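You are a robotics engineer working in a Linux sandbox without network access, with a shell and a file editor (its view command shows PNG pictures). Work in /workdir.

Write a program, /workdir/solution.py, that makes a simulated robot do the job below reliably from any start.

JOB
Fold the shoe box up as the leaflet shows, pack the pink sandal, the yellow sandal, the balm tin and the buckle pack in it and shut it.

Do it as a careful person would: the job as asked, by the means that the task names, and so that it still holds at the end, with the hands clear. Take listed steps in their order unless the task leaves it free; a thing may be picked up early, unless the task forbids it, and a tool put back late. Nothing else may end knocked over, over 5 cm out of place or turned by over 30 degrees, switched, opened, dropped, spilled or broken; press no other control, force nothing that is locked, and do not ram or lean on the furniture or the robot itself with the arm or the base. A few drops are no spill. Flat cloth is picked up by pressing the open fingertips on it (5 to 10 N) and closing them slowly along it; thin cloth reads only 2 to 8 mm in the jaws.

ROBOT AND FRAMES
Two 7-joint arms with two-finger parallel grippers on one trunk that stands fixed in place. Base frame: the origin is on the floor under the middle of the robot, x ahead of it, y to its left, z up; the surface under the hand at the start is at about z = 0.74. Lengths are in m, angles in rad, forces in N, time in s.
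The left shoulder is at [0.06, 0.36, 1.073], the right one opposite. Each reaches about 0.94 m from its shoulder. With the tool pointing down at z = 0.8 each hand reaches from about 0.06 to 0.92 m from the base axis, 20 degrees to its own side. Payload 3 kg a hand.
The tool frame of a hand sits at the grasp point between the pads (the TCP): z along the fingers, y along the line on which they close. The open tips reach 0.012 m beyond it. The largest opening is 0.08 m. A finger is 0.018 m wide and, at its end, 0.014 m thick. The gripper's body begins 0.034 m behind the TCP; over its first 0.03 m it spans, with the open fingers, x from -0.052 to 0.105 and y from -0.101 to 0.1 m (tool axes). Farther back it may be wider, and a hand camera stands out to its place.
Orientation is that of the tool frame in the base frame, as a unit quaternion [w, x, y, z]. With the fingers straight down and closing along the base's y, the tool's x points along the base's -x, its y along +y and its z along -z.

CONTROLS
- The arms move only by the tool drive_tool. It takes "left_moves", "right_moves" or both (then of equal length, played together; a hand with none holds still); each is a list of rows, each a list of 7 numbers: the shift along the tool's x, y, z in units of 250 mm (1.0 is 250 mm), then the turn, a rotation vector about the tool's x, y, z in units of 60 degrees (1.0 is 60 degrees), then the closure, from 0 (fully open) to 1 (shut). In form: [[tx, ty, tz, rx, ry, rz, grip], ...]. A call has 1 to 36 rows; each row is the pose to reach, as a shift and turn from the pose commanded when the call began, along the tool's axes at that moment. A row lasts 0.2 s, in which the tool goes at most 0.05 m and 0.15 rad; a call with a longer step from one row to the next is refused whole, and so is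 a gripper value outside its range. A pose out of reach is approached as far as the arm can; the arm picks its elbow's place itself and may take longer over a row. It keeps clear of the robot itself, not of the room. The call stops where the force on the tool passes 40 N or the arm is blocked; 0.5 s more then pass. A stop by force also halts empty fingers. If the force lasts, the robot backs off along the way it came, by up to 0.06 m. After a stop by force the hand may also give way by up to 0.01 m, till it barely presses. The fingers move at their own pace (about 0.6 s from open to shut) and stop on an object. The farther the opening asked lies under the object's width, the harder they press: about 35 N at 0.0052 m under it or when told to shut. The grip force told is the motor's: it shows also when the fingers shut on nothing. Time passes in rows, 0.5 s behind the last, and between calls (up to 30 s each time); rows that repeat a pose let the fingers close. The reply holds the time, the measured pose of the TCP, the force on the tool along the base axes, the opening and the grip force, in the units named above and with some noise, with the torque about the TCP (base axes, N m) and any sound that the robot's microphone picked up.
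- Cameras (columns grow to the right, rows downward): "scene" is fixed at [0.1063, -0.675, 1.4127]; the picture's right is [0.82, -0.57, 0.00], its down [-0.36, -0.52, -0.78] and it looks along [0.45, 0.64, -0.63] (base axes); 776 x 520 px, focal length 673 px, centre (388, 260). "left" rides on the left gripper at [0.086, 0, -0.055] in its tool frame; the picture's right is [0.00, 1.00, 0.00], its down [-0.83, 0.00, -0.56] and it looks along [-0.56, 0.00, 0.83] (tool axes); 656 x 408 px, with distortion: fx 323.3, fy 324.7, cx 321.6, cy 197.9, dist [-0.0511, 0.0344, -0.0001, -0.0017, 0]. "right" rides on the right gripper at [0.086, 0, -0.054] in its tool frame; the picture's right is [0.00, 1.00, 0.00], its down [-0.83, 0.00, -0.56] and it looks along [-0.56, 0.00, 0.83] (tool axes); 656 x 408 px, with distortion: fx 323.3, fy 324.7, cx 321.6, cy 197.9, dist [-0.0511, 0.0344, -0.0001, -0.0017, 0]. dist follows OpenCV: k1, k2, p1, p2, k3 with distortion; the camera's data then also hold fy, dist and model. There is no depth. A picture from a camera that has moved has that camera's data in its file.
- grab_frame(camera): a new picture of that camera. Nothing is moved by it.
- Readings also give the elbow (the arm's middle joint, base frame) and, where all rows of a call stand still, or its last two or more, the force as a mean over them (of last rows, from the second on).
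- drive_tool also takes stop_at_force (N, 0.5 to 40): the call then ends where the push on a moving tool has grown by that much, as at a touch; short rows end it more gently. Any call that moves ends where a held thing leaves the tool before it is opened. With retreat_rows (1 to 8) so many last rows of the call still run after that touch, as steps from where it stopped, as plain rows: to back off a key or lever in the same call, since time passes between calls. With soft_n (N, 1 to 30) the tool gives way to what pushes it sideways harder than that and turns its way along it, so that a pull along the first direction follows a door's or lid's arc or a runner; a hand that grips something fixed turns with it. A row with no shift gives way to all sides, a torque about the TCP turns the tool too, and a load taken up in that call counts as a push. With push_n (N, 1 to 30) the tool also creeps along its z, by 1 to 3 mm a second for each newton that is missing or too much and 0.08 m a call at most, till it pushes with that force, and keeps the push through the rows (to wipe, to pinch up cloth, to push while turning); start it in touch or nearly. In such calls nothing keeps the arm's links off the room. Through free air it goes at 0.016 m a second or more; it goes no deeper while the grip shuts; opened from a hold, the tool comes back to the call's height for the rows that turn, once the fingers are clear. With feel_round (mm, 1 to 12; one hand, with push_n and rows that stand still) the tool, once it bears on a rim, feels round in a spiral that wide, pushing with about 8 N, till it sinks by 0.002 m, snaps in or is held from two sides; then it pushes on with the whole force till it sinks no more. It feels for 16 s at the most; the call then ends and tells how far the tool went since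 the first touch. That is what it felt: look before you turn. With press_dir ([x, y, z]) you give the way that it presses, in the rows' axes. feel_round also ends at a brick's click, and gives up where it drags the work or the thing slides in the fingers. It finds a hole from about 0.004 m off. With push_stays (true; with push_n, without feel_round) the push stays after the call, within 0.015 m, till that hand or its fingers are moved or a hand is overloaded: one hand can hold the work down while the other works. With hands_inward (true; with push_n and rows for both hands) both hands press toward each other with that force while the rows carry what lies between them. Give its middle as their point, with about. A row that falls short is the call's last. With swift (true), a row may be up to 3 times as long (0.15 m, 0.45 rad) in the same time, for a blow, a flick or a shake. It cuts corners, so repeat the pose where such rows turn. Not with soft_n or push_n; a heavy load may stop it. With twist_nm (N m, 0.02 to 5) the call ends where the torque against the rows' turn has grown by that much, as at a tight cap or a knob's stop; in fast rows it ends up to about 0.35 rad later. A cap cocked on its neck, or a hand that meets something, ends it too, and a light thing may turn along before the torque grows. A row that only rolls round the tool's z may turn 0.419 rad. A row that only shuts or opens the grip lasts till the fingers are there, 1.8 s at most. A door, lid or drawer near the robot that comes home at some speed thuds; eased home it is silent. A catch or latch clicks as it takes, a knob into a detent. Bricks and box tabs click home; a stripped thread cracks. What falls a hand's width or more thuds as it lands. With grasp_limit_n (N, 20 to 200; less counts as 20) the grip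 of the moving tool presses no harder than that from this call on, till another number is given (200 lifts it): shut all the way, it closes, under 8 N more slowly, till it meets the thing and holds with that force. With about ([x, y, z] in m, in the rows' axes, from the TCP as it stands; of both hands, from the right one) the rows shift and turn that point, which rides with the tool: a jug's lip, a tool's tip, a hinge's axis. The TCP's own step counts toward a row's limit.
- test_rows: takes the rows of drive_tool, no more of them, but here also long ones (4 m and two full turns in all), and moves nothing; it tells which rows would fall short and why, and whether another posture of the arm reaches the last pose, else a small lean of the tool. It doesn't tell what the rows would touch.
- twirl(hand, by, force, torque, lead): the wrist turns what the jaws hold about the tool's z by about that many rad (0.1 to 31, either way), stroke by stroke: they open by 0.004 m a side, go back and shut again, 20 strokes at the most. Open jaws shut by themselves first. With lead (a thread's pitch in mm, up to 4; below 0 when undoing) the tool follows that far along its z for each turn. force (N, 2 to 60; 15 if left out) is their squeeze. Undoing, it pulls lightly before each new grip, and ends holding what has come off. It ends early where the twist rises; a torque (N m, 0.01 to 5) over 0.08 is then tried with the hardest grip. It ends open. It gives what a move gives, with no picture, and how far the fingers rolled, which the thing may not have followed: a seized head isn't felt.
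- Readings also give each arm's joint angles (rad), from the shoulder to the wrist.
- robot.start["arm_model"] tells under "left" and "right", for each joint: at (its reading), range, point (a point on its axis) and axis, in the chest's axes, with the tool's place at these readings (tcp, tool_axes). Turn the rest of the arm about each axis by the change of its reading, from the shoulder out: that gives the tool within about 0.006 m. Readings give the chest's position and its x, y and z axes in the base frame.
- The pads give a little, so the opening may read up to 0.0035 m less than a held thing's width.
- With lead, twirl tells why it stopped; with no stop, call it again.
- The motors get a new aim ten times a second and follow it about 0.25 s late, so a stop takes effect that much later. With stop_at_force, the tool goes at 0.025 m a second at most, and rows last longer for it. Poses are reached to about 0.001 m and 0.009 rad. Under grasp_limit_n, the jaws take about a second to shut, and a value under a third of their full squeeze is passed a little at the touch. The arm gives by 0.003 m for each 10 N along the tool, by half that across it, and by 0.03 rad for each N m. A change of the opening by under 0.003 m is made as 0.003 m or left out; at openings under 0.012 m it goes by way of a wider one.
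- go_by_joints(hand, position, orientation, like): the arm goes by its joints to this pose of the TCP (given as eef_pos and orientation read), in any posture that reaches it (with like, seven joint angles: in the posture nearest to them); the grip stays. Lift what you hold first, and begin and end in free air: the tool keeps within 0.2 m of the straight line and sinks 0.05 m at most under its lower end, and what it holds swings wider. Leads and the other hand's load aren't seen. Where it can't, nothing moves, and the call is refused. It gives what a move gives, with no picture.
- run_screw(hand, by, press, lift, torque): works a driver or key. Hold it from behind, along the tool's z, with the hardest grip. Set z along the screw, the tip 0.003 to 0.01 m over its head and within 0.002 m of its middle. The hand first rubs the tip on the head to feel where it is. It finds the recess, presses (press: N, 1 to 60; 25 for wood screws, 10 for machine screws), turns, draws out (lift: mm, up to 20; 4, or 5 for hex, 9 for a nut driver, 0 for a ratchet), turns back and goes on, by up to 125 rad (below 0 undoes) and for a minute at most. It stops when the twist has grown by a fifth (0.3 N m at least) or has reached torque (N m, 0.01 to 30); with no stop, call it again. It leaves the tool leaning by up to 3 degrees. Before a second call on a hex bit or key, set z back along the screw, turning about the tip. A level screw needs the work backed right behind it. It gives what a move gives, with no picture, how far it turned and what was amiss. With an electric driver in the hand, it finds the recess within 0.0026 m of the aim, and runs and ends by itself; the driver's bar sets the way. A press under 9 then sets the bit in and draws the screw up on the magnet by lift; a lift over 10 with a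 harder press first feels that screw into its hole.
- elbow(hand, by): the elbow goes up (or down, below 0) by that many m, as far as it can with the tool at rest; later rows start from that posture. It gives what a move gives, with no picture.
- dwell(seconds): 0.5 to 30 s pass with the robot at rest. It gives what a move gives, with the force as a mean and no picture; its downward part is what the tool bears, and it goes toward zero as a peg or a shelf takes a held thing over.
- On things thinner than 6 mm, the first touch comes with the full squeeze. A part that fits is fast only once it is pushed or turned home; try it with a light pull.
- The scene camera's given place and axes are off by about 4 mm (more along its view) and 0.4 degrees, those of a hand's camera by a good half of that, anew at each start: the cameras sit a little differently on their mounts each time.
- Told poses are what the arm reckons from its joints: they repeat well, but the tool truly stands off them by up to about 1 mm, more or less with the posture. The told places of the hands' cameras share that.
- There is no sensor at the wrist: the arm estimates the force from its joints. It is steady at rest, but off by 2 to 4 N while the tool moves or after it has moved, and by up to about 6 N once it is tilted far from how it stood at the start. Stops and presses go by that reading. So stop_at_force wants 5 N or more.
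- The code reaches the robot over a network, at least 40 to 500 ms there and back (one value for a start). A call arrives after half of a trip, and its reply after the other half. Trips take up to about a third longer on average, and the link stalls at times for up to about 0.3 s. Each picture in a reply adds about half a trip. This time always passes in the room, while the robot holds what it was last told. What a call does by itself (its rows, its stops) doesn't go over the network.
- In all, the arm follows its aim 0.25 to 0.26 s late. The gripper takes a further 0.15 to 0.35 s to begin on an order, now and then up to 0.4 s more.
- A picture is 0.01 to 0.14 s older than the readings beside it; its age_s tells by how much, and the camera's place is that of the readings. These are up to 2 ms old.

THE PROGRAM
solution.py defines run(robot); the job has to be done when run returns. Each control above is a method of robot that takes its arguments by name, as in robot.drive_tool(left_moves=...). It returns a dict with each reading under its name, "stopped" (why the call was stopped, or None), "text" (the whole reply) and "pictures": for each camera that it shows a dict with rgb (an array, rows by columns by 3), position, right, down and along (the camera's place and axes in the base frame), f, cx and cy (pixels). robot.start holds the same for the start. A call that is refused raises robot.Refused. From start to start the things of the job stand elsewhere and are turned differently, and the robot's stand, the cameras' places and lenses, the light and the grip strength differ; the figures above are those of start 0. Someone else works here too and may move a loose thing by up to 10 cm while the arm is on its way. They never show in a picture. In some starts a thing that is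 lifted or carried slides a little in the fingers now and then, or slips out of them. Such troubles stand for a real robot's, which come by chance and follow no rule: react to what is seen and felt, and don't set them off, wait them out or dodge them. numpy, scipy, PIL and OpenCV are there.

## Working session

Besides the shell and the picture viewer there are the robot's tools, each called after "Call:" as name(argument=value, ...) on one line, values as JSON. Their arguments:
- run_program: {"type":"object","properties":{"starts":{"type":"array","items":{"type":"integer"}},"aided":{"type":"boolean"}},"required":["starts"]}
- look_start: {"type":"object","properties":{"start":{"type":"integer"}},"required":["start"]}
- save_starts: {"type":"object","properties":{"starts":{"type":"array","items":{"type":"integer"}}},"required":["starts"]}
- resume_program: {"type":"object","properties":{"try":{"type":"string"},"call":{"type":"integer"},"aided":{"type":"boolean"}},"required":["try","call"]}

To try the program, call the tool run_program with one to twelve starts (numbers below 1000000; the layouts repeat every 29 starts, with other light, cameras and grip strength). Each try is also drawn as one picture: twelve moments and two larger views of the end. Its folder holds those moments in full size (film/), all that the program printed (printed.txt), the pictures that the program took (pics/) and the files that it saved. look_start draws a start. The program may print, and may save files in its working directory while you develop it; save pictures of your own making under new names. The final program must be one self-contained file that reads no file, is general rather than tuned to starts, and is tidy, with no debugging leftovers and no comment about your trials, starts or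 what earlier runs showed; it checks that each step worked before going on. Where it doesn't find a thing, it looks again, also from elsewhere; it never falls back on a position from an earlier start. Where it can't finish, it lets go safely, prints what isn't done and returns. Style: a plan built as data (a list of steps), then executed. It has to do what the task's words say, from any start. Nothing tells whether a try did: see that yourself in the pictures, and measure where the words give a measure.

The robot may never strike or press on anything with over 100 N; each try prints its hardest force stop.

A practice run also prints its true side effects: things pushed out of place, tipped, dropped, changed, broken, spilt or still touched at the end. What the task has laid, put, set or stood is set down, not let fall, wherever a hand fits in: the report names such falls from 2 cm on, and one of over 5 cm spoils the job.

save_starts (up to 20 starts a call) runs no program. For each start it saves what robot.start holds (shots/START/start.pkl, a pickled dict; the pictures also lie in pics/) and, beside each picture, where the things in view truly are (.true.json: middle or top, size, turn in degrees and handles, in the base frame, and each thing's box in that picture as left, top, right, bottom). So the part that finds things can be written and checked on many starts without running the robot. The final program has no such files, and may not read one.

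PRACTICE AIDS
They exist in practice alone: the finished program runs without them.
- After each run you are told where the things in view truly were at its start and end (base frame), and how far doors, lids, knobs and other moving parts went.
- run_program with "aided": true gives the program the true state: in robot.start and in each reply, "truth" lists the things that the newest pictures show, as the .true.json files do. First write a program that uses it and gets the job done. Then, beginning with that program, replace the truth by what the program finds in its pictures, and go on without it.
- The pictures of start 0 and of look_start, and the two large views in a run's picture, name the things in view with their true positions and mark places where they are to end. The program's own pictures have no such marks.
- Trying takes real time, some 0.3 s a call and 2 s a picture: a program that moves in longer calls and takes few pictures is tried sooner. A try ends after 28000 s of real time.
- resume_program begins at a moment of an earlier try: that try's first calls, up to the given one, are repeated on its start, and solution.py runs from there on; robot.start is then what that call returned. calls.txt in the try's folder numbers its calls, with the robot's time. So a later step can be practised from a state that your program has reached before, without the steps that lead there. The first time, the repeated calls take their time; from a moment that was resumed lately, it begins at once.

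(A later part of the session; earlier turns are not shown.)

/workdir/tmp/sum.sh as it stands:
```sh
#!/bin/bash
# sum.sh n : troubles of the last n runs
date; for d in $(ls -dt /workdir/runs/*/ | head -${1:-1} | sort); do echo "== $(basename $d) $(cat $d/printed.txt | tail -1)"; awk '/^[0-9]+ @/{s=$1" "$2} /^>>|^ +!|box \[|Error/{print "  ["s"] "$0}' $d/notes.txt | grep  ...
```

Call:
run_program(starts=[0,5,10,21,13,27,15,14], aided=true)

```text
start 0: the program ran to its end; ended at 878 s after 440 calls; force stops 0; side effects: none; picture: runs/081_start0/film.png
truly, at the start (base frame, m): shoe box middle [0.447, 0.064, 0.741], turned 169.0 degrees; pink sandal middle [0.397, 0.386, 0.76], turned -42.0 degrees; shoe box inside top [0.446, 0.062, 0.743], turned 169.0 degrees; yellow sandal middle [0.722, -0.261, 0.76], turned -149.0 degrees; balm tin middle [0.563, 0.371, 0.75], turned 171.0 degrees; buckle pack middle [0.401, -0.319, 0.751], turned -111.0 degrees; shoe box left lid wing middle [0.523, -0.166, 0.741], turned to 0.0 degrees (shut 90.0, open 0.0); shoe box left back ear middle [0.554, -0.065, 0.741], turned to 0.0 degrees (shut 90.0, open 0.0); box leaflet middle [0.723, 0.062, 0.873], turned -89.0 degrees; shoe box inner wall middle [0.479, 0.222, 0.741], turned to -0.0 degrees (shut 90.0, open 0.0); shoe box wall top middle [0.473, 0.196, 0.741], turned to -0.0 degrees (shut 90.0, open 0.0); shoe box front wall middle [0.468, 0.168, 0.741], turned to -0.0 degrees (shut 90.0, open 0.0); shoe box left side middle [0.575, 0.038, 0.741], turned to 0.0 degrees (shut 90.0, open 0.0); shoe box left front ear middle [0.596, 0.143, 0.741], turned to -0.0 degrees (shut 90.0, open 0.0); shoe box right front ear middle [0.34, 0.196, 0.741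], turned to -0.0 degrees (shut 90.0, open 0.0); shoe box lid middle [0.406, -0.139, 0.741], turned to 0.0 degrees (shut 90.0, open 0.0)
truly, at the end (base frame, m): shoe box middle [0.42, 0.077, 0.742], turned -180.0 degrees; pink sandal middle [0.399, 0.413, 0.76], turned 1.0 degrees; shoe box inside top [0.42, 0.076, 0.743], turned -180.0 degrees; yellow sandal middle [0.722, -0.261, 0.76], turned -149.0 degrees; buckle pack middle [0.344, -0.364, 0.751], turned -95.0 degrees; shoe box wall top middle [0.42, 0.156, 0.791], turned to 80.8 degrees (shut 90.0, open 0.0); shoe box front wall middle [0.42, 0.159, 0.766], turned to 89.5 degrees (shut 90.0, open 0.0); shoe box inner wall middle [0.42, 0.152, 0.768], turned to 98.3 degrees (shut 90.0, open 0.0); shoe box lid flap middle [0.42, -0.226, 0.742], turned to 0.0 degrees (shut 90.0, open 0.0); shoe box lid middle [0.42, -0.13, 0.741], turned to 0.0 degrees (shut 90.0, open 0.0); shoe box left front ear middle [0.497, 0.156, 0.765], turned to 89.6 degrees (shut 90.0, open 0.0); shoe box right front ear middle [0.344, 0.156, 0.765], turned to 89.6 degrees (shut 90.0, open 0.0); shoe box right lid wing middle [0.321, -0.133, 0.76], turned to 98.6 degrees (shut 90.0, open 0.0); shoe box left lid wing middle [0.541, -0.133, 0.742], turned to 1.0 degrees (shut 90.0, open 0.0); shoe box back wall middle [0.42, -0.029, 0.742], turned to -0.0 degrees (shut 90.0, open 0.0); shoe box left side middle [0.526, 0.077, 0.766], turned to 91.5 degrees (shut 90.0, open 0.0)
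truly, parts that move: shoe box left lid wing turns from 90 (shut) to 0 (open) degrees: 0 at the start, 0 to 1.3 on the way, 1 at the end; shoe box left back ear turns from 90 (shut) to 0 (open) degrees: 0 at the start, -56.3 to 152.4 on the way, 89.3 at the end; shoe box inner wall turns from 90 (shut) to 0 (open) degrees: -0 at the start, -0 to 108.7 on the way, 98.3 at the end; shoe box wall top turns from 90 (shut) to 0 (open) degrees: -0 at the start, -0 to 97.5 on the way, 80.8 at the end; shoe box front wall turns from 90 (shut) to 0 (open) degrees: -0 at the start, -0 to 90.3 on the way, 89.5 at the end; shoe box left side turns from 90 (shut) to 0 (open) degrees: 0 at the start, 0 to 155.7 on the way, 91.5 at the end; shoe box left front ear turns from 90 (shut) to 0 (open) degrees: -0 at the start, -56 to 137.8 on the way, 89.6 at the end; shoe box right front ear turns from 90 (shut) to 0 (open) degrees: -0 at the start, -68.8 to 138 on the way, 89.6 at the end
FAILED in step 16, 7 troubles, 1007s real

start 5: the program ran to its end; ended at 1122 s after 543 calls; force stops 0; side effects: none; picture: runs/081_start5/film.png
truly, at the start (base frame, m): shoe box middle [0.437, 0.092, 0.741], turned 151.0 degrees; pink sandal middle [0.351, 0.378, 0.76], turned 91.0 degrees; shoe box inside top [0.436, 0.09, 0.743], turned 151.0 degrees; yellow sandal middle [0.302, -0.383, 0.76], turned 53.0 degrees; balm tin middle [0.429, 0.372, 0.75], turned 76.0 degrees; buckle pack middle [0.476, -0.248, 0.751], turned -82.0 degrees; box leaflet middle [0.771, -0.071, 0.873], turned -98.0 degrees; shoe box left back ear middle [0.501, -0.064, 0.741], turned to 0.0 degrees (shut 90.0, open 0.0); shoe box inner wall middle [0.514, 0.234, 0.741], turned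 to -0.0 degrees (shut 90.0, open 0.0); shoe box left lid wing middle [0.442, -0.151, 0.741], turned to 0.0 degrees (shut 90.0, open 0.0); shoe box wall top middle [0.501, 0.21, 0.741], turned to -0.0 degrees (shut 90.0, open 0.0); shoe box left side middle [0.552, 0.029, 0.741], turned to 0.0 degrees (shut 90.0, open 0.0); shoe box front wall middle [0.488, 0.185, 0.741], turned to -0.0 degrees (shut 90.0, open 0.0); shoe box left front ear middle [0.603, 0.123, 0.741], turned to -0.0 degrees (shut 90.0, open 0.0); shoe box right front ear middle [0.373, 0.249, 0.741], turned to -0.0 degrees (shut 90.0, open 0.0); shoe box back wall middle [0.386, -0.001, 0.741], turned to -0.0 degrees (shut 90.0, open 0.0)
truly, at the end (base frame, m): shoe box middle [0.475, 0.075, 0.741], turned 178.0 degrees; pink sandal middle [0.351, 0.378, 0.76], turned 91.0 degrees; shoe box inside top [0.475, 0.073, 0.743], turned 178.0 degrees; yellow sandal middle [0.302, -0.383, 0.76], turned 53.0 degrees; balm tin middle [0.429, 0.372, 0.75], turned 76.0 degrees; buckle pack middle [0.512, -0.315, 0.751], turned -83.0 degrees; shoe box lid flap middle [0.47, -0.131, 0.917], turned to 50.1 degrees (shut 90.0, open 0.0); shoe box lid middle [0.471, -0.089, 0.836], turned to 9.7 degrees (shut 90.0, open 0.0); shoe box wall top middle [0.478, 0.153, 0.791], turned to 80.6 degrees (shut 90.0, open 0.0); shoe box right lid wing middle [0.372, -0.073, 0.85], turned to 97.7 degrees (shut 90.0, open 0.0); shoe box front wall middle [0.478, 0.156, 0.766], turned to 89.5 degrees (shut 90.0, open 0.0); shoe box left side middle [0.581, 0.072, 0.766], turned to 91.5 degrees (shut 90.0, open 0.0); shoe box right side middle [0.37, 0.078, 0.766], turned to 91.5 degrees (shut 90.0, open 0.0); shoe box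 back wall middle [0.473, -0.025, 0.758], turned to 43.1 degrees (shut 90.0, open 0.0); shoe box right back ear middle [0.395, -0.001, 0.765], turned to 90.0 degrees (shut 90.0, open 0.0); shoe box left back ear middle [0.552, -0.006, 0.765], turned to 88.6 degrees (shut 90.0, open 0.0)
truly, parts that move: shoe box left back ear turns from 90 (shut) to 0 (open) degrees: 0 at the start, -61.6 to 149.1 on the way, 88.6 at the end; shoe box inner wall turns from 90 (shut) to 0 (open) degrees: -0 at the start, -0 to 109.7 on the way, 98.4 at the end; shoe box left lid wing turns from 90 (shut) to 0 (open) degrees: 0 at the start, 0 to 166.7 on the way, 99.7 at the end; shoe box wall top turns from 90 (shut) to 0 (open) degrees: -0 at the start, -0.1 to 97.3 on the way, 80.6 at the end; shoe box left side turns from 90 (shut) to 0 (open) degrees: 0 at the start, 0 to 157.3 on the way, 91.5 at the end; shoe box front wall turns from 90 (shut) to 0 (open) degrees: -0 at the start, -0.3 to 90.5 on the way, 89.5 at the end; shoe box left front ear turns from 90 (shut) to 0 (open) degrees: -0 at the start, -61.2 to 138.9 on the way, 89.6 at the end; shoe box right front ear turns from 90 (shut) to 0 (open) degrees: -0 at the start, -68.6 to 141.3 on the way, 89.6 at the end
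FAILED in step 21, 9 troubles, 1374s real

start 10: the program ran to its end; ended at 995 s after 536 calls; force stops 2, the hardest at 40 N; side effects: none; picture: runs/081_start10/film.png
truly, at the start (base frame, m): shoe box middle [0.586, 0.103, 0.741], turned 156.0 degrees; pink sandal middle [0.843, 0.347, 0.76], turned -110.0 degrees; shoe box inside top [0.585, 0.102, 0.743], turned 156.0 degrees; yellow sandal middle [0.531, -0.304, 0.76], turned -78.0 degrees; balm tin middle [0.609, 0.344, 0.75], turned 147.0 degrees; buckle pack middle [0.729, -0.2, 0.751], turned -45.0 degrees; shoe box right front ear middle [0.51, 0.255, 0.741], turned to -0.0 degrees (shut 90.0, open 0.0); shoe box right side middle [0.466, 0.157, 0.741], turned to 0.0 degrees (shut 90.0, open 0.0); shoe box front wall middle [0.629, 0.2, 0.741], turned to -0.0 degrees (shut 90.0, open 0.0); shoe box wall top middle [0.641, 0.226, 0.741], turned to -0.0 degrees (shut 90.0, open 0.0); shoe box inner wall middle [0.652, 0.251, 0.741], turned to -0.0 degrees (shut 90.0, open 0.0); shoe box right back ear middle [0.423, 0.06, 0.741], turned to 0.0 degrees (shut 90.0, open 0.0); shoe box left lid wing middle [0.611, -0.138, 0.741], turned to 0.0 degrees (shut 90.0, open 0.0); shoe box left back ear middle [0.663, -0.047, 0.741], turned to 0.0 degrees (shut 90.0, open 0.0); shoe box back wall middle [0.543, 0.006, 0.741], turned to -0.0 degrees (shut 90.0, open 0.0); shoe box left front ear middle [0.749, 0.148, 0.741], turned to -0.0 degrees (shut 90.0, open 0.0)
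truly, at the end (base frame, m): shoe box middle [0.597, 0.071, 0.741], turned 180.0 degrees; shoe box wall top middle [0.598, 0.15, 0.791], turned to 80.3 degrees (shut 90.0, open 0.0); shoe box lid flap middle [0.597, 0.141, 0.784], turned to 90.3 degrees (shut 90.0, open 0.0); shoe box front wall middle [0.598, 0.153, 0.766], turned to 89.5 degrees (shut 90.0, open 0.0); shoe box lid middle [0.597, 0.063, 0.797], turned to 87.9 degrees (shut 90.0, open 0.0); shoe box left lid wing middle [0.696, 0.068, 0.779], turned to 99.2 degrees (shut 90.0, open 0.0); shoe box right lid wing middle [0.497, 0.069, 0.779], turned to 96.3 degrees (shut 90.0, open 0.0); shoe box left side middle [0.704, 0.071, 0.766], turned to 89.9 degrees (shut 90.0, open 0.0); shoe box right side middle [0.491, 0.072, 0.766], turned to 91.4 degrees (shut 90.0, open 0.0); shoe box back wall middle [0.597, -0.012, 0.766], turned to 87.0 degrees (shut 90.0, open 0.0); box leaflet middle [0.926, -0.003, 0.873], turned -95.0 degrees
truly, parts that move: shoe box right front ear turns from 90 (shut) to 0 (open) degrees: -0 at the start, -65.8 to 140.4 on the way, 89.6 at the end; shoe box right side turns from 90 (shut) to 0 (open) degrees: 0 at the start, 0 to 158.5 on the way, 91.4 at the end; shoe box front wall turns from 90 (shut) to 0 (open) degrees: -0 at the start, -0 to 90.5 on the way, 89.5 at the end; shoe box wall top turns from 90 (shut) to 0 (open) degrees: -0 at the start, -0.1 to 98 on the way, 80.3 at the end; shoe box inner wall turns from 90 (shut) to 0 (open) degrees: -0 at the start, -0 to 109.5 on the way, 98.7 at the end; shoe box right back ear turns from 90 (shut) to 0 (open) degrees: 0 at the start, -66.2 to 150.8 on the way, 89.5 at the end; shoe box left lid wing turns from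 90 (shut) to 0 (open) degrees: 0 at the start, 0 to 166.6 on the way, 99.2 at the end; shoe box left back ear turns from 90 (shut) to 0 (open) degrees: 0 at the start, -40.9 to 147.9 on the way, 89.4 at the end
END in step 26, 1 troubles, 1248s real

start 21: the program ran to its end; ended at 335 s after 204 calls; force stops 0; side effects: none; picture: runs/081_start21/film.png
truly, at the start (base frame, m): shoe box middle [0.343, 0.026, 0.741], turned -176.0 degrees; pink sandal middle [0.406, 0.333, 0.76], turned 70.0 degrees; shoe box inside top [0.343, 0.024, 0.743], turned -176.0 degrees; yellow sandal middle [0.489, -0.4, 0.76], turned 79.0 degrees; balm tin middle [0.612, 0.285, 0.75], turned -44.0 degrees; buckle pack middle [0.389, -0.369, 0.751], turned 1.0 degrees; shoe box left lid wing middle [0.478, -0.176, 0.741], turned to 0.0 degrees (shut 90.0, open 0.0); shoe box left back ear middle [0.481, -0.07, 0.741], turned to 0.0 degrees (shut 90.0, open 0.0); box leaflet middle [0.683, -0.011, 0.873], turned -101.0 degrees; shoe box lid flap middle [0.364, -0.277, 0.741], turned to 0.0 degrees (shut 90.0, open 0.0); shoe box lid middle [0.357, -0.181, 0.741], turned to 0.0 degrees (shut 90.0, open 0.0); shoe box left front ear middle [0.467, 0.142, 0.741], turned to -0.0 degrees (shut 90.0, open 0.0); shoe box back wall middle [0.351, -0.08, 0.741], turned to -0.0 degrees (shut 90.0, open 0.0); shoe box left side middle [0.474, 0.035, 0.741], turned to 0.0 degrees (shut 90.0, open 0.0); shoe box right lid wing middle [0.237, -0.192, 0.741], turned to 0.0 degrees (shut 90.0, open 0.0); guide pin middle [0.517, -0.565, 0.782], turned -90.0 degrees
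truly, at the end (base frame, m): shoe box middle [0.378, 0.07, 0.742], turned 176.0 degrees; pink sandal middle [0.475, 0.339, 0.76], turned 91.0 degrees; shoe box inside top [0.378, 0.068, 0.743], turned 176.0 degrees; balm tin middle [0.612, 0.285, 0.75], turned -44.0 degrees; shoe box inner wall middle [0.39, 0.231, 0.742], turned to -0.0 degrees (shut 90.0, open 0.0); shoe box lid flap middle [0.355, -0.233, 0.742], turned to 0.0 degrees (shut 90.0, open 0.0); shoe box wall top middle [0.388, 0.203, 0.742], turned to -0.0 degrees (shut 90.0, open 0.0); shoe box front wall middle [0.386, 0.176, 0.742], turned to 0.0 degrees (shut 90.0, open 0.0); shoe box lid middle [0.362, -0.137, 0.741], turned to 0.0 degrees (shut 90.0, open 0.0); shoe box left front ear middle [0.507, 0.163, 0.767], turned to -33.5 degrees (shut 90.0, open 0.0); shoe box right front ear middle [0.263, 0.179, 0.768], turned to -39.7 degrees (shut 90.0, open 0.0); shoe box right lid wing middle [0.241, -0.131, 0.742], turned to 0.0 degrees (shut 90.0, open 0.0); shoe box left lid wing middle [0.482, -0.149, 0.742], turned to 0.0 degrees (shut 90.0, open 0.0); shoe box back wall middle [0.37, -0.036, 0.742], turned to -0.0 degrees (shut 90.0, open 0.0); shoe box right side middle [0.274, 0.078, 0.766], turned to 95.5 degrees (shut 90.0, open 0.0); shoe box left side middle [0.483, 0.062, 0.766], turned to 93.7 degrees (shut 90.0, open 0.0)
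truly, parts that move: shoe box left lid wing turns from 90 (shut) to 0 (open) degrees: 0 at the start, 0 to 0 on the way, 0 at the end; shoe box left back ear turns from 90 (shut) to 0 (open) degrees: 0 at the start, -68.5 to 0.2 on the way, -33.8 at the end; shoe box lid flap turns from 90 (shut) to 0 (open) degrees: 0 at the start, 0 to 0 on the way, 0 at the end; shoe box lid turns from 90 (shut) to 0 (open) degrees: 0 at the start, 0 to 0.1 on the way, 0 at the end; shoe box left front ear turns from 90 (shut) to 0 (open) degrees: -0 at the start, -68.2 to -0 on the way, -33.5 at the end; shoe box back wall turns from 90 (shut) to 0 (open) degrees: -0 at the start, -0 to -0 on the way, -0 at the end; shoe box left side turns from 90 (shut) to 0 (open) degrees: 0 at the start, 0 to 159.3 on the way, 93.7 at the end; shoe box right lid wing turns from 90 (shut) to 0 (open) degrees: 0 at the start, 0 to 0 on the way, 0 at the end
FAILED in step 7, 6 troubles, 380s real

start 13: the program ran to its end; ended at 1198 s after 629 calls; force stops 0; side effects: none; picture: runs/081_start13/film.png
truly, at the start (base frame, m): shoe box middle [0.667, 0.134, 0.741], turned 167.0 degrees; pink sandal middle [0.505, 0.386, 0.76], turned -158.0 degrees; shoe box inside top [0.666, 0.132, 0.743], turned 167.0 degrees; yellow sandal middle [0.644, -0.375, 0.76], turned -31.0 degrees; balm tin middle [0.67, 0.388, 0.75], turned 43.0 degrees; buckle pack middle [0.773, -0.283, 0.751], turned 179.0 degrees; shoe box right front ear middle [0.563, 0.267, 0.741], turned to -0.0 degrees (shut 90.0, open 0.0); shoe box right side middle [0.539, 0.163, 0.741], turned to 0.0 degrees (shut 90.0, open 0.0); shoe box lid flap middle [0.6, -0.163, 0.741], turned to 0.0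 degrees (shut 90.0, open 0.0); shoe box right lid wing middle [0.502, -0.045, 0.741], turned to 0.0 degrees (shut 90.0, open 0.0); shoe box right back ear middle [0.516, 0.06, 0.741], turned to 0.0 degrees (shut 90.0, open 0.0); shoe box front wall middle [0.69, 0.237, 0.741], turned to -0.0 degrees (shut 90.0, open 0.0); shoe box wall top middle [0.696, 0.265, 0.741], turned to -0.0 degrees (shut 90.0, open 0.0); shoe box lid middle [0.621, -0.068, 0.741], turned to 0.0 degrees (shut 90.0, open 0.0); shoe box inner wall middle [0.702, 0.291, 0.741], turned to -0.0 degrees (shut 90.0, open 0.0); shoe box back wall middle [0.643, 0.03, 0.741], turned to -0.0 degrees (shut 90.0, open 0.0)
truly, at the end (base frame, m): shoe box wall top middle [0.638, 0.124, 0.791], turned to 80.7 degrees (shut 90.0, open 0.0); shoe box lid flap middle [0.639, 0.115, 0.778], turned to 89.1 degrees (shut 90.0, open 0.0); shoe box front wall middle [0.637, 0.127, 0.766], turned to 89.5 degrees (shut 90.0, open 0.0); shoe box inner wall middle [0.638, 0.12, 0.768], turned to 98.4 degrees (shut 90.0, open 0.0); shoe box lid middle [0.648, 0.039, 0.794], turned to 89.9 degrees (shut 90.0, open 0.0); shoe box left lid wing middle [0.746, 0.055, 0.776], turned to 98.7 degrees (shut 90.0, open 0.0); shoe box right lid wing middle [0.549, 0.03, 0.776], turned to 96.1 degrees (shut 90.0, open 0.0); shoe box left side middle [0.753, 0.059, 0.766], turned to 89.9 degrees (shut 90.0, open 0.0); shoe box right side middle [0.542, 0.033, 0.766], turned to 91.4 degrees (shut 90.0, open 0.0); shoe box back wall middle [0.657, -0.036, 0.766], turned to 87.2 degrees (shut 90.0, open 0.0); box leaflet middle [0.98, -0.059, 0.873], turned -87.0 degrees; lock pin middle [0.639, -0.615, 0.774], turned -90.0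 degrees; pouring bush middle [0.593, -0.615, 0.779], turned -90.0 degrees
truly, parts that move: shoe box right front ear turns from 90 (shut) to 0 (open) degrees: -0 at the start, -61.9 to 144.1 on the way, 89.6 at the end; shoe box right side turns from 90 (shut) to 0 (open) degrees: 0 at the start, 0 to 157.3 on the way, 91.4 at the end; shoe box lid flap turns from 90 (shut) to 0 (open) degrees: 0 at the start, 0 to 112.2 on the way, 89.1 at the end; shoe box right lid wing turns from 90 (shut) to 0 (open) degrees: 0 at the start, 0 to 161.9 on the way, 96.1 at the end; shoe box right back ear turns from 90 (shut) to 0 (open) degrees: 0 at the start, -62.3 to 152.4 on the way, 89.5 at the end; shoe box front wall turns from 90 (shut) to 0 (open) degrees: -0 at the start, -0 to 90.5 on the way, 89.5 at the end; shoe box wall top turns from 90 (shut) to 0 (open) degrees: -0 at the start, -0.1 to 97.5 on the way, 80.7 at the end; shoe box lid turns from 90 (shut) to 0 (open) degrees: 0 at the start, -0.3 to 89.9 on the way, 89.9 at the end
END in step 26, 6 troubles, 1549s real

start 27: the program ran to its end; ended at 1068 s after 538 calls; force stops 0; side effects: none; picture: runs/081_start27/film.png
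truly, at the start (base frame, m): shoe box middle [0.646, 0.015, 0.741], turned 143.0 degrees; pink sandal middle [0.52, 0.363, 0.76], turned 106.0 degrees; shoe box inside top [0.645, 0.013, 0.743], turned 143.0 degrees; yellow sandal middle [0.549, -0.391, 0.76], turned -172.0 degrees; balm tin middle [0.659, 0.323, 0.75], turned -150.0 degrees; buckle pack middle [0.847, -0.217, 0.751], turned 47.0 degrees; shoe box lid middle [0.521, -0.151, 0.741], turned to -0.0 degrees (shut 90.0, open 0.0); shoe box lid flap middle [0.463, -0.228, 0.741], turned to 0.0 degrees (shut 90.0, open 0.0); shoe box right front ear middle [0.606, 0.179, 0.741], turned to -0.0 degrees (shut 90.0, open 0.0); shoe box left lid wing middle [0.616, -0.226, 0.741], turned to 0.0 degrees (shut 90.0, open 0.0); shoe box back wall middle [0.582, -0.07, 0.741], turned to -0.0 degrees (shut 90.0, open 0.0); shoe box right lid wing middle [0.423, -0.081, 0.741], turned to 0.0 degrees (shut 90.0, open 0.0); shoe box inner wall middle [0.744, 0.143, 0.741], turned to -0.0 degrees (shut 90.0, open 0.0); shoe box wall top middle [0.727, 0.122, 0.741], turned to -0.0 degrees (shut 90.0, open 0.0); shoe box front wall middle [0.71, 0.099, 0.741], turned to -0.0 degrees (shut 90.0, open 0.0); shoe box left back ear middle [0.687, -0.149, 0.741], turned to 0.0 degrees (shut 90.0, open 0.0)
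truly, at the end (base frame, m): shoe box wall top middle [0.644, 0.145, 0.791], turned to 80.1 degrees (shut 90.0, open 0.0); shoe box front wall middle [0.644, 0.148, 0.766], turned to 89.5 degrees (shut 90.0, open 0.0); shoe box inner wall middle [0.644, 0.141, 0.768], turned to 98.9 degrees (shut 90.0, open 0.0); shoe box lid flap middle [0.644, 0.136, 0.766], turned to 85.8 degrees (shut 90.0, open 0.0); shoe box lid middle [0.648, 0.059, 0.789], turned to 93.9 degrees (shut 90.0, open 0.0); shoe box left lid wing middle [0.748, 0.066, 0.77], turned to 95.8 degrees (shut 90.0, open 0.0); shoe box right lid wing middle [0.548, 0.057, 0.77], turned to 96.6 degrees (shut 90.0, open 0.0); shoe box left side middle [0.754, 0.071, 0.766], turned to 89.9 degrees (shut 90.0, open 0.0); shoe box right side middle [0.542, 0.061, 0.766], turned to 91.4 degrees (shut 90.0, open 0.0); shoe box back wall middle [0.651, -0.016, 0.766], turned to 87.5 degrees (shut 90.0, open 0.0); box leaflet middle [0.967, 0.101, 0.873], turned -77.0 degrees; lock pin middle [0.639, -0.615, 0.774], turned -90.0 degrees; lock pin middle [0.685, -0.615, 0.774], turned -90.0 degrees
truly, parts that move: shoe box lid turns from 90 (shut) to 0 (open) degrees: -0 at the start, -0.5 to 93.9 on the way, 93.9 at the end; shoe box lid flap turns from 90 (shut) to 0 (open) degrees: 0 at the start, 0 to 110.8 on the way, 85.8 at the end; shoe box right front ear turns from 90 (shut) to 0 (open) degrees: -0 at the start, -60.7 to 141.9 on the way, 89.6 at the end; shoe box left lid wing turns from 90 (shut) to 0 (open) degrees: 0 at the start, 0 to 162 on the way, 95.8 at the end; shoe box back wall turns from 90 (shut) to 0 (open) degrees: -0 at the start, -8.7 to 90.6 on the way, 87.5 at the end; shoe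 box right lid wing turns from 90 (shut) to 0 (open) degrees: 0 at the start, 0 to 162.8 on the way, 96.6 at the end; shoe box inner wall turns from 90 (shut) to 0 (open) degrees: -0 at the start, -0 to 110.1 on the way, 98.9 at the end; shoe box wall top turns from 90 (shut) to 0 (open) degrees: -0 at the start, -0.1 to 97.7 on the way, 80.1 at the end
END in step 26, 2 troubles, 1344s real

start 15: the program ran to its end; ended at 1191 s after 648 calls; force stops 1, the hardest at 40 N; side effects: none; picture: runs/081_start15/film.png
truly, at the start (base frame, m): shoe box middle [0.431, 0.125, 0.741], turned -149.0 degrees; pink sandal middle [0.334, 0.388, 0.76], turned 12.0 degrees; shoe box inside top [0.432, 0.124, 0.743], turned -149.0 degrees; yellow sandal middle [0.358, -0.315, 0.76], turned -106.0 degrees; balm tin middle [0.576, 0.348, 0.75], turned 38.0 degrees; buckle pack middle [0.565, -0.357, 0.751], turned -54.0 degrees; shoe box left front ear middle [0.488, 0.285, 0.741], turned to -0.0 degrees (shut 90.0, open 0.0); shoe box left side middle [0.543, 0.193, 0.741], turned to 0.0 degrees (shut 90.0, open 0.0); shoe box lid flap middle [0.589, -0.135, 0.741], turned to 0.0 degrees (shut 90.0, open 0.0); box leaflet middle [0.79, 0.112, 0.873], turned -84.0 degrees; shoe box left back ear middle [0.598, 0.103, 0.741], turned to 0.0 degrees (shut 90.0, open 0.0); shoe box lid middle [0.539, -0.052, 0.741], turned to 0.0 degrees (shut 90.0, open 0.0); shoe box front wall middle [0.376, 0.216, 0.741], turned to -0.0 degrees (shut 90.0, open 0.0); shoe box wall top middle [0.362, 0.24, 0.741], turned to -0.0 degrees (shut 90.0, open 0.0); shoe box inner wall middle [0.347, 0.263, 0.741], turned to -0.0 degrees (shut 90.0, open 0.0); shoe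 box right lid wing middle [0.437, -0.118, 0.741], turned to 0.0 degrees (shut 90.0, open 0.0)
truly, at the end (base frame, m): shoe box middle [0.477, 0.064, 0.741], turned 179.0 degrees; pink sandal middle [0.334, 0.388, 0.76], turned 12.0 degrees; shoe box inside top [0.477, 0.062, 0.743], turned 179.0 degrees; yellow sandal middle [0.358, -0.315, 0.76], turned -106.0 degrees; balm tin middle [0.583, 0.352, 0.75], turned 68.0 degrees; shoe box lid flap middle [0.472, -0.142, 0.917], turned to 49.5 degrees (shut 90.0, open 0.0); shoe box lid middle [0.473, -0.1, 0.836], turned to 9.7 degrees (shut 90.0, open 0.0); shoe box wall top middle [0.479, 0.142, 0.791], turned to 80.2 degrees (shut 90.0, open 0.0); shoe box right lid wing middle [0.375, -0.085, 0.85], turned to 98.5 degrees (shut 90.0, open 0.0); shoe box left lid wing middle [0.573, -0.089, 0.85], turned to 98.2 degrees (shut 90.0, open 0.0); shoe box front wall middle [0.479, 0.145, 0.766], turned to 89.5 degrees (shut 90.0, open 0.0); shoe box inner wall middle [0.479, 0.138, 0.768], turned to 98.8 degrees (shut 90.0, open 0.0); shoe box right side middle [0.371, 0.066, 0.766], turned to 91.5 degrees (shut 90.0, open 0.0); shoe box left side middle [0.583, 0.061, 0.766], turned to 91.3 degrees (shut 90.0, open 0.0); shoe box back wall middle [0.475, -0.036, 0.758], turned to 43.1 degrees (shut 90.0, open 0.0); shoe box left back ear middle [0.554, -0.017, 0.765], turned to 87.9 degrees (shut 90.0, open 0.0)
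truly, parts that move: shoe box left front ear turns from 90 (shut) to 0 (open) degrees: -0 at the start, -55.2 to 143.3 on the way, 89.6 at the end; shoe box left side turns from 90 (shut) to 0 (open) degrees: 0 at the start, 0 to 155.6 on the way, 91.3 at the end; shoe box lid flap turns from 90 (shut) to 0 (open) degrees: 0 at the start, -0.9 to 91.4 on the way, 49.5 at the end; shoe box left back ear turns from 90 (shut) to 0 (open) degrees: 0 at the start, -55.6 to 149 on the way, 87.9 at the end; shoe box lid turns from 90 (shut) to 0 (open) degrees: 0 at the start, -0.3 to 23.7 on the way, 9.7 at the end; shoe box front wall turns from 90 (shut) to 0 (open) degrees: -0 at the start, -0.7 to 90.5 on the way, 89.5 at the end; shoe box wall top turns from 90 (shut) to 0 (open) degrees: -0 at the start, -0.1 to 97 on the way, 80.2 at the end; shoe box inner wall turns from 90 (shut) to 0 (open) degrees: -0 at the start, -0 to 109.4 on the way, 98.8 at the end
FAILED in step 21, 15 troubles, 1510s real

start 14: the program ran to its end; ended at 1088 s after 558 calls; force stops 0; side effects: none; picture: runs/081_start14/film.png
truly, at the start (base frame, m): shoe box middle [0.501, 0.037, 0.741], turned 156.0 degrees; pink sandal middle [0.548, 0.347, 0.76], turned 67.0 degrees; shoe box inside top [0.5, 0.035, 0.743], turned 156.0 degrees; yellow sandal middle [0.532, -0.386, 0.76], turned -162.0 degrees; balm tin middle [0.84, 0.193, 0.75], turned 14.0 degrees; buckle pack middle [0.602, -0.239, 0.751], turned 97.0 degrees; shoe box right front ear middle [0.423, 0.188, 0.741], turned to -0.0 degrees (shut 90.0, open 0.0); shoe box inner wall middle [0.565, 0.185, 0.741], turned to -0.0 degrees (shut 90.0, open 0.0); shoe box wall top middle [0.554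, 0.16, 0.741], turned to -0.0 degrees (shut 90.0, open 0.0); shoe box front wall middle [0.543, 0.134, 0.741], turned to -0.0 degrees (shut 90.0, open 0.0); shoe box left lid wing middle [0.528, -0.204, 0.741], turned to 0.0 degrees (shut 90.0, open 0.0); shoe box right side middle [0.38, 0.089, 0.741], turned to 0.0 degrees (shut 90.0, open 0.0); shoe box left back ear middle [0.579, -0.112, 0.741], turned to 0.0 degrees (shut 90.0, open 0.0); shoe box left front ear middle [0.664, 0.083, 0.741], turned to -0.0 degrees (shut 90.0, open 0.0); box leaflet middle [0.86, -0.155, 0.873], turned -90.0 degrees; shoe box lid middle [0.418, -0.153, 0.741], turned to -0.0 degrees (shut 90.0, open 0.0)
truly, at the end (base frame, m): shoe box wall top middle [0.54, 0.15, 0.791], turned to 82.2 degrees (shut 90.0, open 0.0); shoe box front wall middle [0.54, 0.153, 0.766], turned to 89.5 degrees (shut 90.0, open 0.0); shoe box inner wall middle [0.54, 0.146, 0.767], turned to 96.9 degrees (shut 90.0, open 0.0); shoe box lid middle [0.54, 0.065, 0.787], turned to 94.9 degrees (shut 90.0, open 0.0); shoe box left lid wing middle [0.64, 0.068, 0.768], turned to 98.4 degrees (shut 90.0, open 0.0); shoe box right lid wing middle [0.441, 0.066, 0.768], turned to 97.1 degrees (shut 90.0, open 0.0); shoe box left side middle [0.647, 0.073, 0.766], turned to 89.9 degrees (shut 90.0, open 0.0); shoe box right side middle [0.434, 0.071, 0.766], turned to 91.5 degrees (shut 90.0, open 0.0); shoe box back wall middle [0.541, -0.011, 0.766], turned to 87.6 degrees (shut 90.0, open 0.0); box leaflet middle [0.86, -0.155, 0.873], turned -90.0 degrees
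truly, parts that move: shoe box right front ear turns from 90 (shut) to 0 (open) degrees: -0 at the start, -69.3 to 141.8 on the way, 89.6 at the end; shoe box inner wall turns from 90 (shut) to 0 (open) degrees: -0 at the start, -0 to 109.7 on the way, 96.9 at the end; shoe box wall top turns from 90 (shut) to 0 (open) degrees: -0 at the start, -0.1 to 97.3 on the way, 82.2 at the end; shoe box front wall turns from 90 (shut) to 0 (open) degrees: -0 at the start, -0 to 90.5 on the way, 89.5 at the end; shoe box left lid wing turns from 90 (shut) to 0 (open) degrees: 0 at the start, 0 to 164.9 on the way, 98.4 at the end; shoe box right side turns from 90 (shut) to 0 (open) degrees: 0 at the start, 0 to 159.5 on the way, 91.5 at the end; shoe box left back ear turns from 90 (shut) to 0 (open) degrees: 0 at the start, -49.1 to 149.6 on the way, 89.4 at the end; shoe box left front ear turns from 90 (shut) to 0 (open) degrees: -0 at the start, -48.7 to 142.2 on the way, 89.6 at the end
END in step 26, 3 troubles, 1332s real
```

```bash
cd /workdir; tmp/sum.sh 8 190 16
```

```text
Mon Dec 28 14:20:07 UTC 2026
== 081_start0 FAILED in step 16, 7 troubles, 1007s real
  [0 @0]    box [446.7  64.4 -11.4] work [420.  80.   0.] edge 248 margin 2
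  [1 @10]    ! 31 set_down:1477 stopped in row 7 (right hand): the held thing left the tool; the commanded pose is now the measured one
  [1 @10] >> make room for folding: stopped in row 7 (right hand): the held thing left the tool; the commanded pose is now the measured one
  [11 @229]    ! 235 raise_elbow:735 left hand out of reach, approached as far as the arm can: row 1
  [12 @256]    ! 283 lock_tabs:1222 stopped in row 2 (left hand): the held thing left the tool; the commanded pose is now the measured one
  [14 @293]    ! 299 raise_elbow:735 right hand out of reach, approached as far as the arm can: row 1
  [16 @340]    ! 348 lift_edge:1070 right hand out of reach, approached as far as the arm can: row 8 (row 8: the arm would meet the other arm; short by 0.004 m and 0.0 rad)
  [16 @340]    ! 350 lift_edge:1070 right hand out of reach, approached as far as the arm can: row 5 (row 5: the arm would meet the other arm; short by 0.003 m and 0.0 rad)
  [16 @340]    ! 352 lift_edge:1070 right hand out of reach, approached as far as the arm can: row 4 (row 4: the arm would meet the other arm; short by 0.003 m and 0.0 rad)
  [16 @340] >> prise up the far wing: a pose is out of reach
  [16 @340]    ! 353 withdraw:901 left hand out of reach, approached as far as the arm can: row 1 (row 1: the arm would meet the other arm; short by 0.031 m and 0.0 rad)
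  [16 @340]    ! 363 lift_edge:1070 right hand out of reach, approached as far as the arm can: row 6 (row 6: the arm would meet the other arm; short by 0.003 m and 0.0 rad)
  [16 @340]    ! 365 lift_edge:1070 right hand out of reach, approached as far as the arm can: row 6 (row 6: the arm would meet the other arm; short by 0.003 m and 0.0 rad)
  [16 @340]    ! 367 lift_edge:1070 right hand out of reach, approached as far as the arm can: row 6 (row 6: the arm would meet the other arm; short by 0.004 m and 0.0 rad)
  [16 @340] >> prise up the far wing: a pose is out of reach
  [16 @340]    ! 368 withdraw:901 left hand out of reach, approached as far as the arm can: row 1 (row 1: the arm would meet the other arm; short by 0.031 m and 0.0 rad)
== 081_start10 END in step 26, 1 troubles, 1248s real
  [0 @0]    box [585.5 102.3 -24. ] work [584.  80.   0.] edge 400 margin 14
  [3 @63]    ! 89 let_go:889 stopped in row 2 (right hand): the force on the tool passed its limit at 40 N (the readings are from after the stop); the commanded pose is now the me
  [9 @174]    ! 180 raise_elbow:735 right hand out of reach, approached as far as the arm can: row 1
  [11 @202]    ! 208 raise_elbow:735 left hand out of reach, approached as far as the arm can: row 1
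  [12 @229]    ! 255 lock_tabs:1222 stopped in row 2 (left hand): the held thing left the tool; the commanded pose is now the measured one
  [14 @270]    ! 276 raise_elbow:735 right hand out of reach, approached as far as the arm can: row 1
  [18 @358] >> prise up the flap: the flap stays flat
  [25 @498]    ! 511 set_down:1481 stopped in row 1 (right hand): the force on the tool passed its limit at 40 N (the readings are from after the stop); the commanded pose is now the me
== 081_start13 END in step 26, 6 troubles, 1549s real
  [0 @0]    box [667.  133.6 -12.9] work [634.  80.   6.] edge 446 margin 13
  [9 @160]    ! 166 raise_elbow:735 right hand out of reach, approached as far as the arm can: row 1
  [11 @188]    ! 194 raise_elbow:735 left hand out of reach, approached as far as the arm can: row 1
  [14 @256]    ! 262 raise_elbow:735 right hand out of reach, approached as far as the arm can: row 1
  [18 @345] >> prise up the flap: the flap stays flat
  [18 @345] >> prise up the flap: the flap stays flat
  [24 @493] >> pack the balm tin: the balm tin is not in the jaws
  [24 @493]    ! 524 set_down:1477 stopped in row 5 (left hand): the held thing left the tool; the commanded pose is now the measured one
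  [24 @493] >> pack the balm tin: stopped in row 5 (left hand): the held thing left the tool; the commanded pose is now the measured one
  [26 @559] >> shut the lid: the lid has sprung open
  [26 @559] >> shut the lid: the lid has sprung open
== 081_start14 END in step 26, 3 troubles, 1332s real
  [0 @0]    box [501.   36.  -23.7] work [532.  80.   0.] edge 348 margin 14
  [1 @10]    ! 44 set_down:1477 stopped in row 5 (right hand): the held thing left the tool; the commanded pose is now the measured one
  [1 @10] >> make room for folding: stopped in row 5 (right hand): the held thing left the tool; the commanded pose is now the measured one
  [9 @186]    ! 192 raise_elbow:735 right hand out of reach, approached as far as the arm can: row 1
  [11 @214]    ! 220 raise_elbow:735 left hand out of reach, approached as far as the arm can: row 1
  [14 @278]    ! 281 raise_elbow:735 right hand out of reach, approached as far as the arm can: row 1
  [18 @364] >> prise up the flap: the flap stays flat
  [24 @491]    ! 502 set_down:1477 stopped in row 5 (left hand): the held thing left the tool; the commanded pose is now the measured one
  [24 @491] >> pack the balm tin: stopped in row 5 (left hand): the held thing left the tool; the commanded pose is now the measured one
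== 081_start15 FAILED in step 21, 15 troubles, 1510s real
  [0 @0]    box [431.  124.5  31.2] work [472.  80.  -4.] edge 248 margin 13
  [3 @26] >> prise up the near side: the near side stays flat
  [9 @192]    ! 198 raise_elbow:735 right hand out of reach, approached as far as the arm can: row 1
  [11 @220]    ! 226 raise_elbow:735 left hand out of reach, approached as far as the arm can: row 1
  [12 @247]    ! 250 raise_elbow:735 left hand out of reach, approached as far as the arm can: row 1
  [12 @247]    ! 274 lock_tabs:1222 stopped in row 2 (left hand): the held thing left the tool; the commanded pose is now the measured one
  [14 @289]    ! 295 raise_elbow:735 right hand out of reach, approached as far as the arm can: row 1
  [14 @289] >> prise up the near wing: the near wing stays flat
  [16 @360]    ! 368 lift_edge:1070 right hand out of reach, approached as far as the arm can: row 12 (row 12: the arm would meet the other arm; short by 0.004 m and 0.0 rad)
  [16 @360]    ! 370 lift_edge:1070 right hand out of reach, approached as far as the arm can: row 4 (row 4: the arm would meet the other arm; short by 0.003 m and 0.0 rad)
  [16 @360]    ! 372 lift_edge:1070 right hand out of reach, approached as far as the arm can: row 5 (row 5: the arm would meet the other arm; short by 0.003 m and 0.0 rad)
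  [16 @360] >> prise up the far wing: a pose is out of reach
  [16 @360]    ! 373 withdraw:901 left hand out of reach, approached as far as the arm can: row 1 (row 1: the arm would meet the other arm; short by 0.031 m and 0.0 rad)
  [16 @360]    ! 383 lift_edge:1070 right hand out of reach, approached as far as the arm can: row 10 (row 10: the arm would meet the other arm; short by 0.004 m and 0.0 rad)
  [16 @360]    ! 385 lift_edge:1070 right hand out of reach, approached as far as the arm can: row 4 (row 4: the arm would meet the other arm; short by 0.003 m and 0.0 rad)
  [16 @360]    ! 387 lift_edge:1070 right hand out of reach, approached as far as the arm can: row 4 (row 4: the arm would meet the other arm; short by 0.003 m and 0.0 rad)
== 081_start21 FAILED in step 7, 6 troubles, 380s real
  [0 @0]    box [342.5  26.3   4. ] work [378.  64.  -4.] edge 198 margin 4
  [7 @139]    ! 146 fold_ear:1148 left hand out of reach, approached as far as the arm can: row 1 (row 1: the arm would meet the robot's body; short by 0.013 m and 0.0 rad)
  [7 @139] >> fold the near front ear in: a pose is out of reach
  [7 @139]    ! 151 raise_elbow:735 left hand out of reach, approached as far as the arm can: row 1
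  [7 @139]    ! 156 fold_ear:1148 left hand out of reach, approached as far as the arm can: row 1 (row 1: the arm would meet the robot's body; short by 0.015 m and 0.0 rad)
  [7 @139] >> fold the near front ear in: a pose is out of reach
  [7 @139]    ! 162 raise_elbow:735 left hand out of reach, approached as far as the arm can: row 1
  [7 @139]    ! 167 fold_ear:1148 left hand out of reach, approached as far as the arm can: row 1 (row 1: the arm would meet the robot's body; short by 0.016 m and 0.0 rad)
  [7 @139] >> fold the near front ear in: a pose is out of reach
  [7 @139]    ! 173 raise_elbow:735 left hand out of reach, approached as far as the arm can: row 1
  [7 @139]    ! 178 fold_ear:1148 left hand out of reach, approached as far as the arm can: row 1 (row 1: the arm would meet the robot's body; short by 0.02 m and 0.0 rad)
  [7 @139] >> fold the near front ear in: a pose is out of reach
  [7 @139]    ! 184 raise_elbow:735 left hand out of reach, approached as far as the arm can: row 1
  [7 @139]    ! 189 fold_ear:1148 left hand out of reach, approached as far as the arm can: row 1 (row 1: the arm would meet the robot's body; short by 0.015 m and 0.0 rad)
  [7 @139] >> fold the near front ear in: a pose is out of reach
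  [7 @139]    ! 195 raise_elbow:735 left hand out of reach, approached as far as the arm can: row 1
== 081_start27 END in step 26, 2 troubles, 1344s real
  [0 @0]    box [645.9  14.  -37. ] work [632.  80.   2.] edge 448 margin 12
  [9 @151]    ! 157 raise_elbow:735 right hand out of reach, approached as far as the arm can: row 1
  [11 @179]    ! 185 raise_elbow:735 left hand out of reach, approached as far as the arm can: row 1
  [12 @206]    ! 232 lock_tabs:1222 stopped in row 2 (left hand): the held thing left the tool; the commanded pose is now the measured one
  [14 @247]    ! 253 raise_elbow:735 right hand out of reach, approached as far as the arm can: row 1
  [18 @336] >> prise up the flap: the flap stays flat
  [26 @493] >> shut the lid: the lid has sprung open
== 081_start5 FAILED in step 21, 9 troubles, 1374s real
  [0 @0]    box [436.3  91.  -28.7] work [474.  80.  -6.] edge 250 margin 16
  [3 @37] >> prise up the near side: the near side stays flat
  [3 @37] >> prise up the near side: the near side stays flat
  [11 @242]    ! 248 raise_elbow:735 left hand out of reach, approached as far as the arm can: row 1
  [12 @269]    ! 272 raise_elbow:735 left hand out of reach, approached as far as the arm can: row 1
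  [12 @269]    ! 295 lock_tabs:1222 stopped in row 2 (left hand): the held thing left the tool; the commanded pose is now the measured one
  [14 @307]    ! 313 raise_elbow:735 right hand out of reach, approached as far as the arm can: row 1
  [14 @307] >> prise up the near wing: the near wing stays flat
  [21 @483]    ! 490 pick:1455 left hand out of reach, approached as far as the arm can: row 4 (row 4: joint 4 at its end (1 is at the shoulder); short by 0.013 m and 0.0 rad)
  [21 @483] >> pack the pink sandal: a pose is out of reach
  [21 @483]    ! 500 pick:1455 left hand out of reach, approached as far as the arm can: row 4 (row 4: joint 4 at its end (1 is at the shoulder); short by 0.013 m and 0.0 rad)
  [21 @483] >> pack the pink sandal: a pose is out of reach
  [21 @483]    ! 501 withdraw:901 left hand out of reach, approached as far as the arm can: row 1 (row 1: joint 4 at its end (1 is at the shoulder); short by 0.035 m and 0.0 rad)
  [21 @483]    ! 510 pick:1455 left hand out of reach, approached as far as the arm can: row 4 (row 4: joint 4 at its end (1 is at the shoulder); short by 0.012 m and 0.0 rad)
  [21 @483] >> pack the pink sandal: a pose is out of reach
  [21 @483]    ! 511 withdraw:901 left hand out of reach, approached as far as the arm can: row 1 (row 1: joint 4 at its end (1 is at the shoulder); short by 0.036 m and 0.0 rad)
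```

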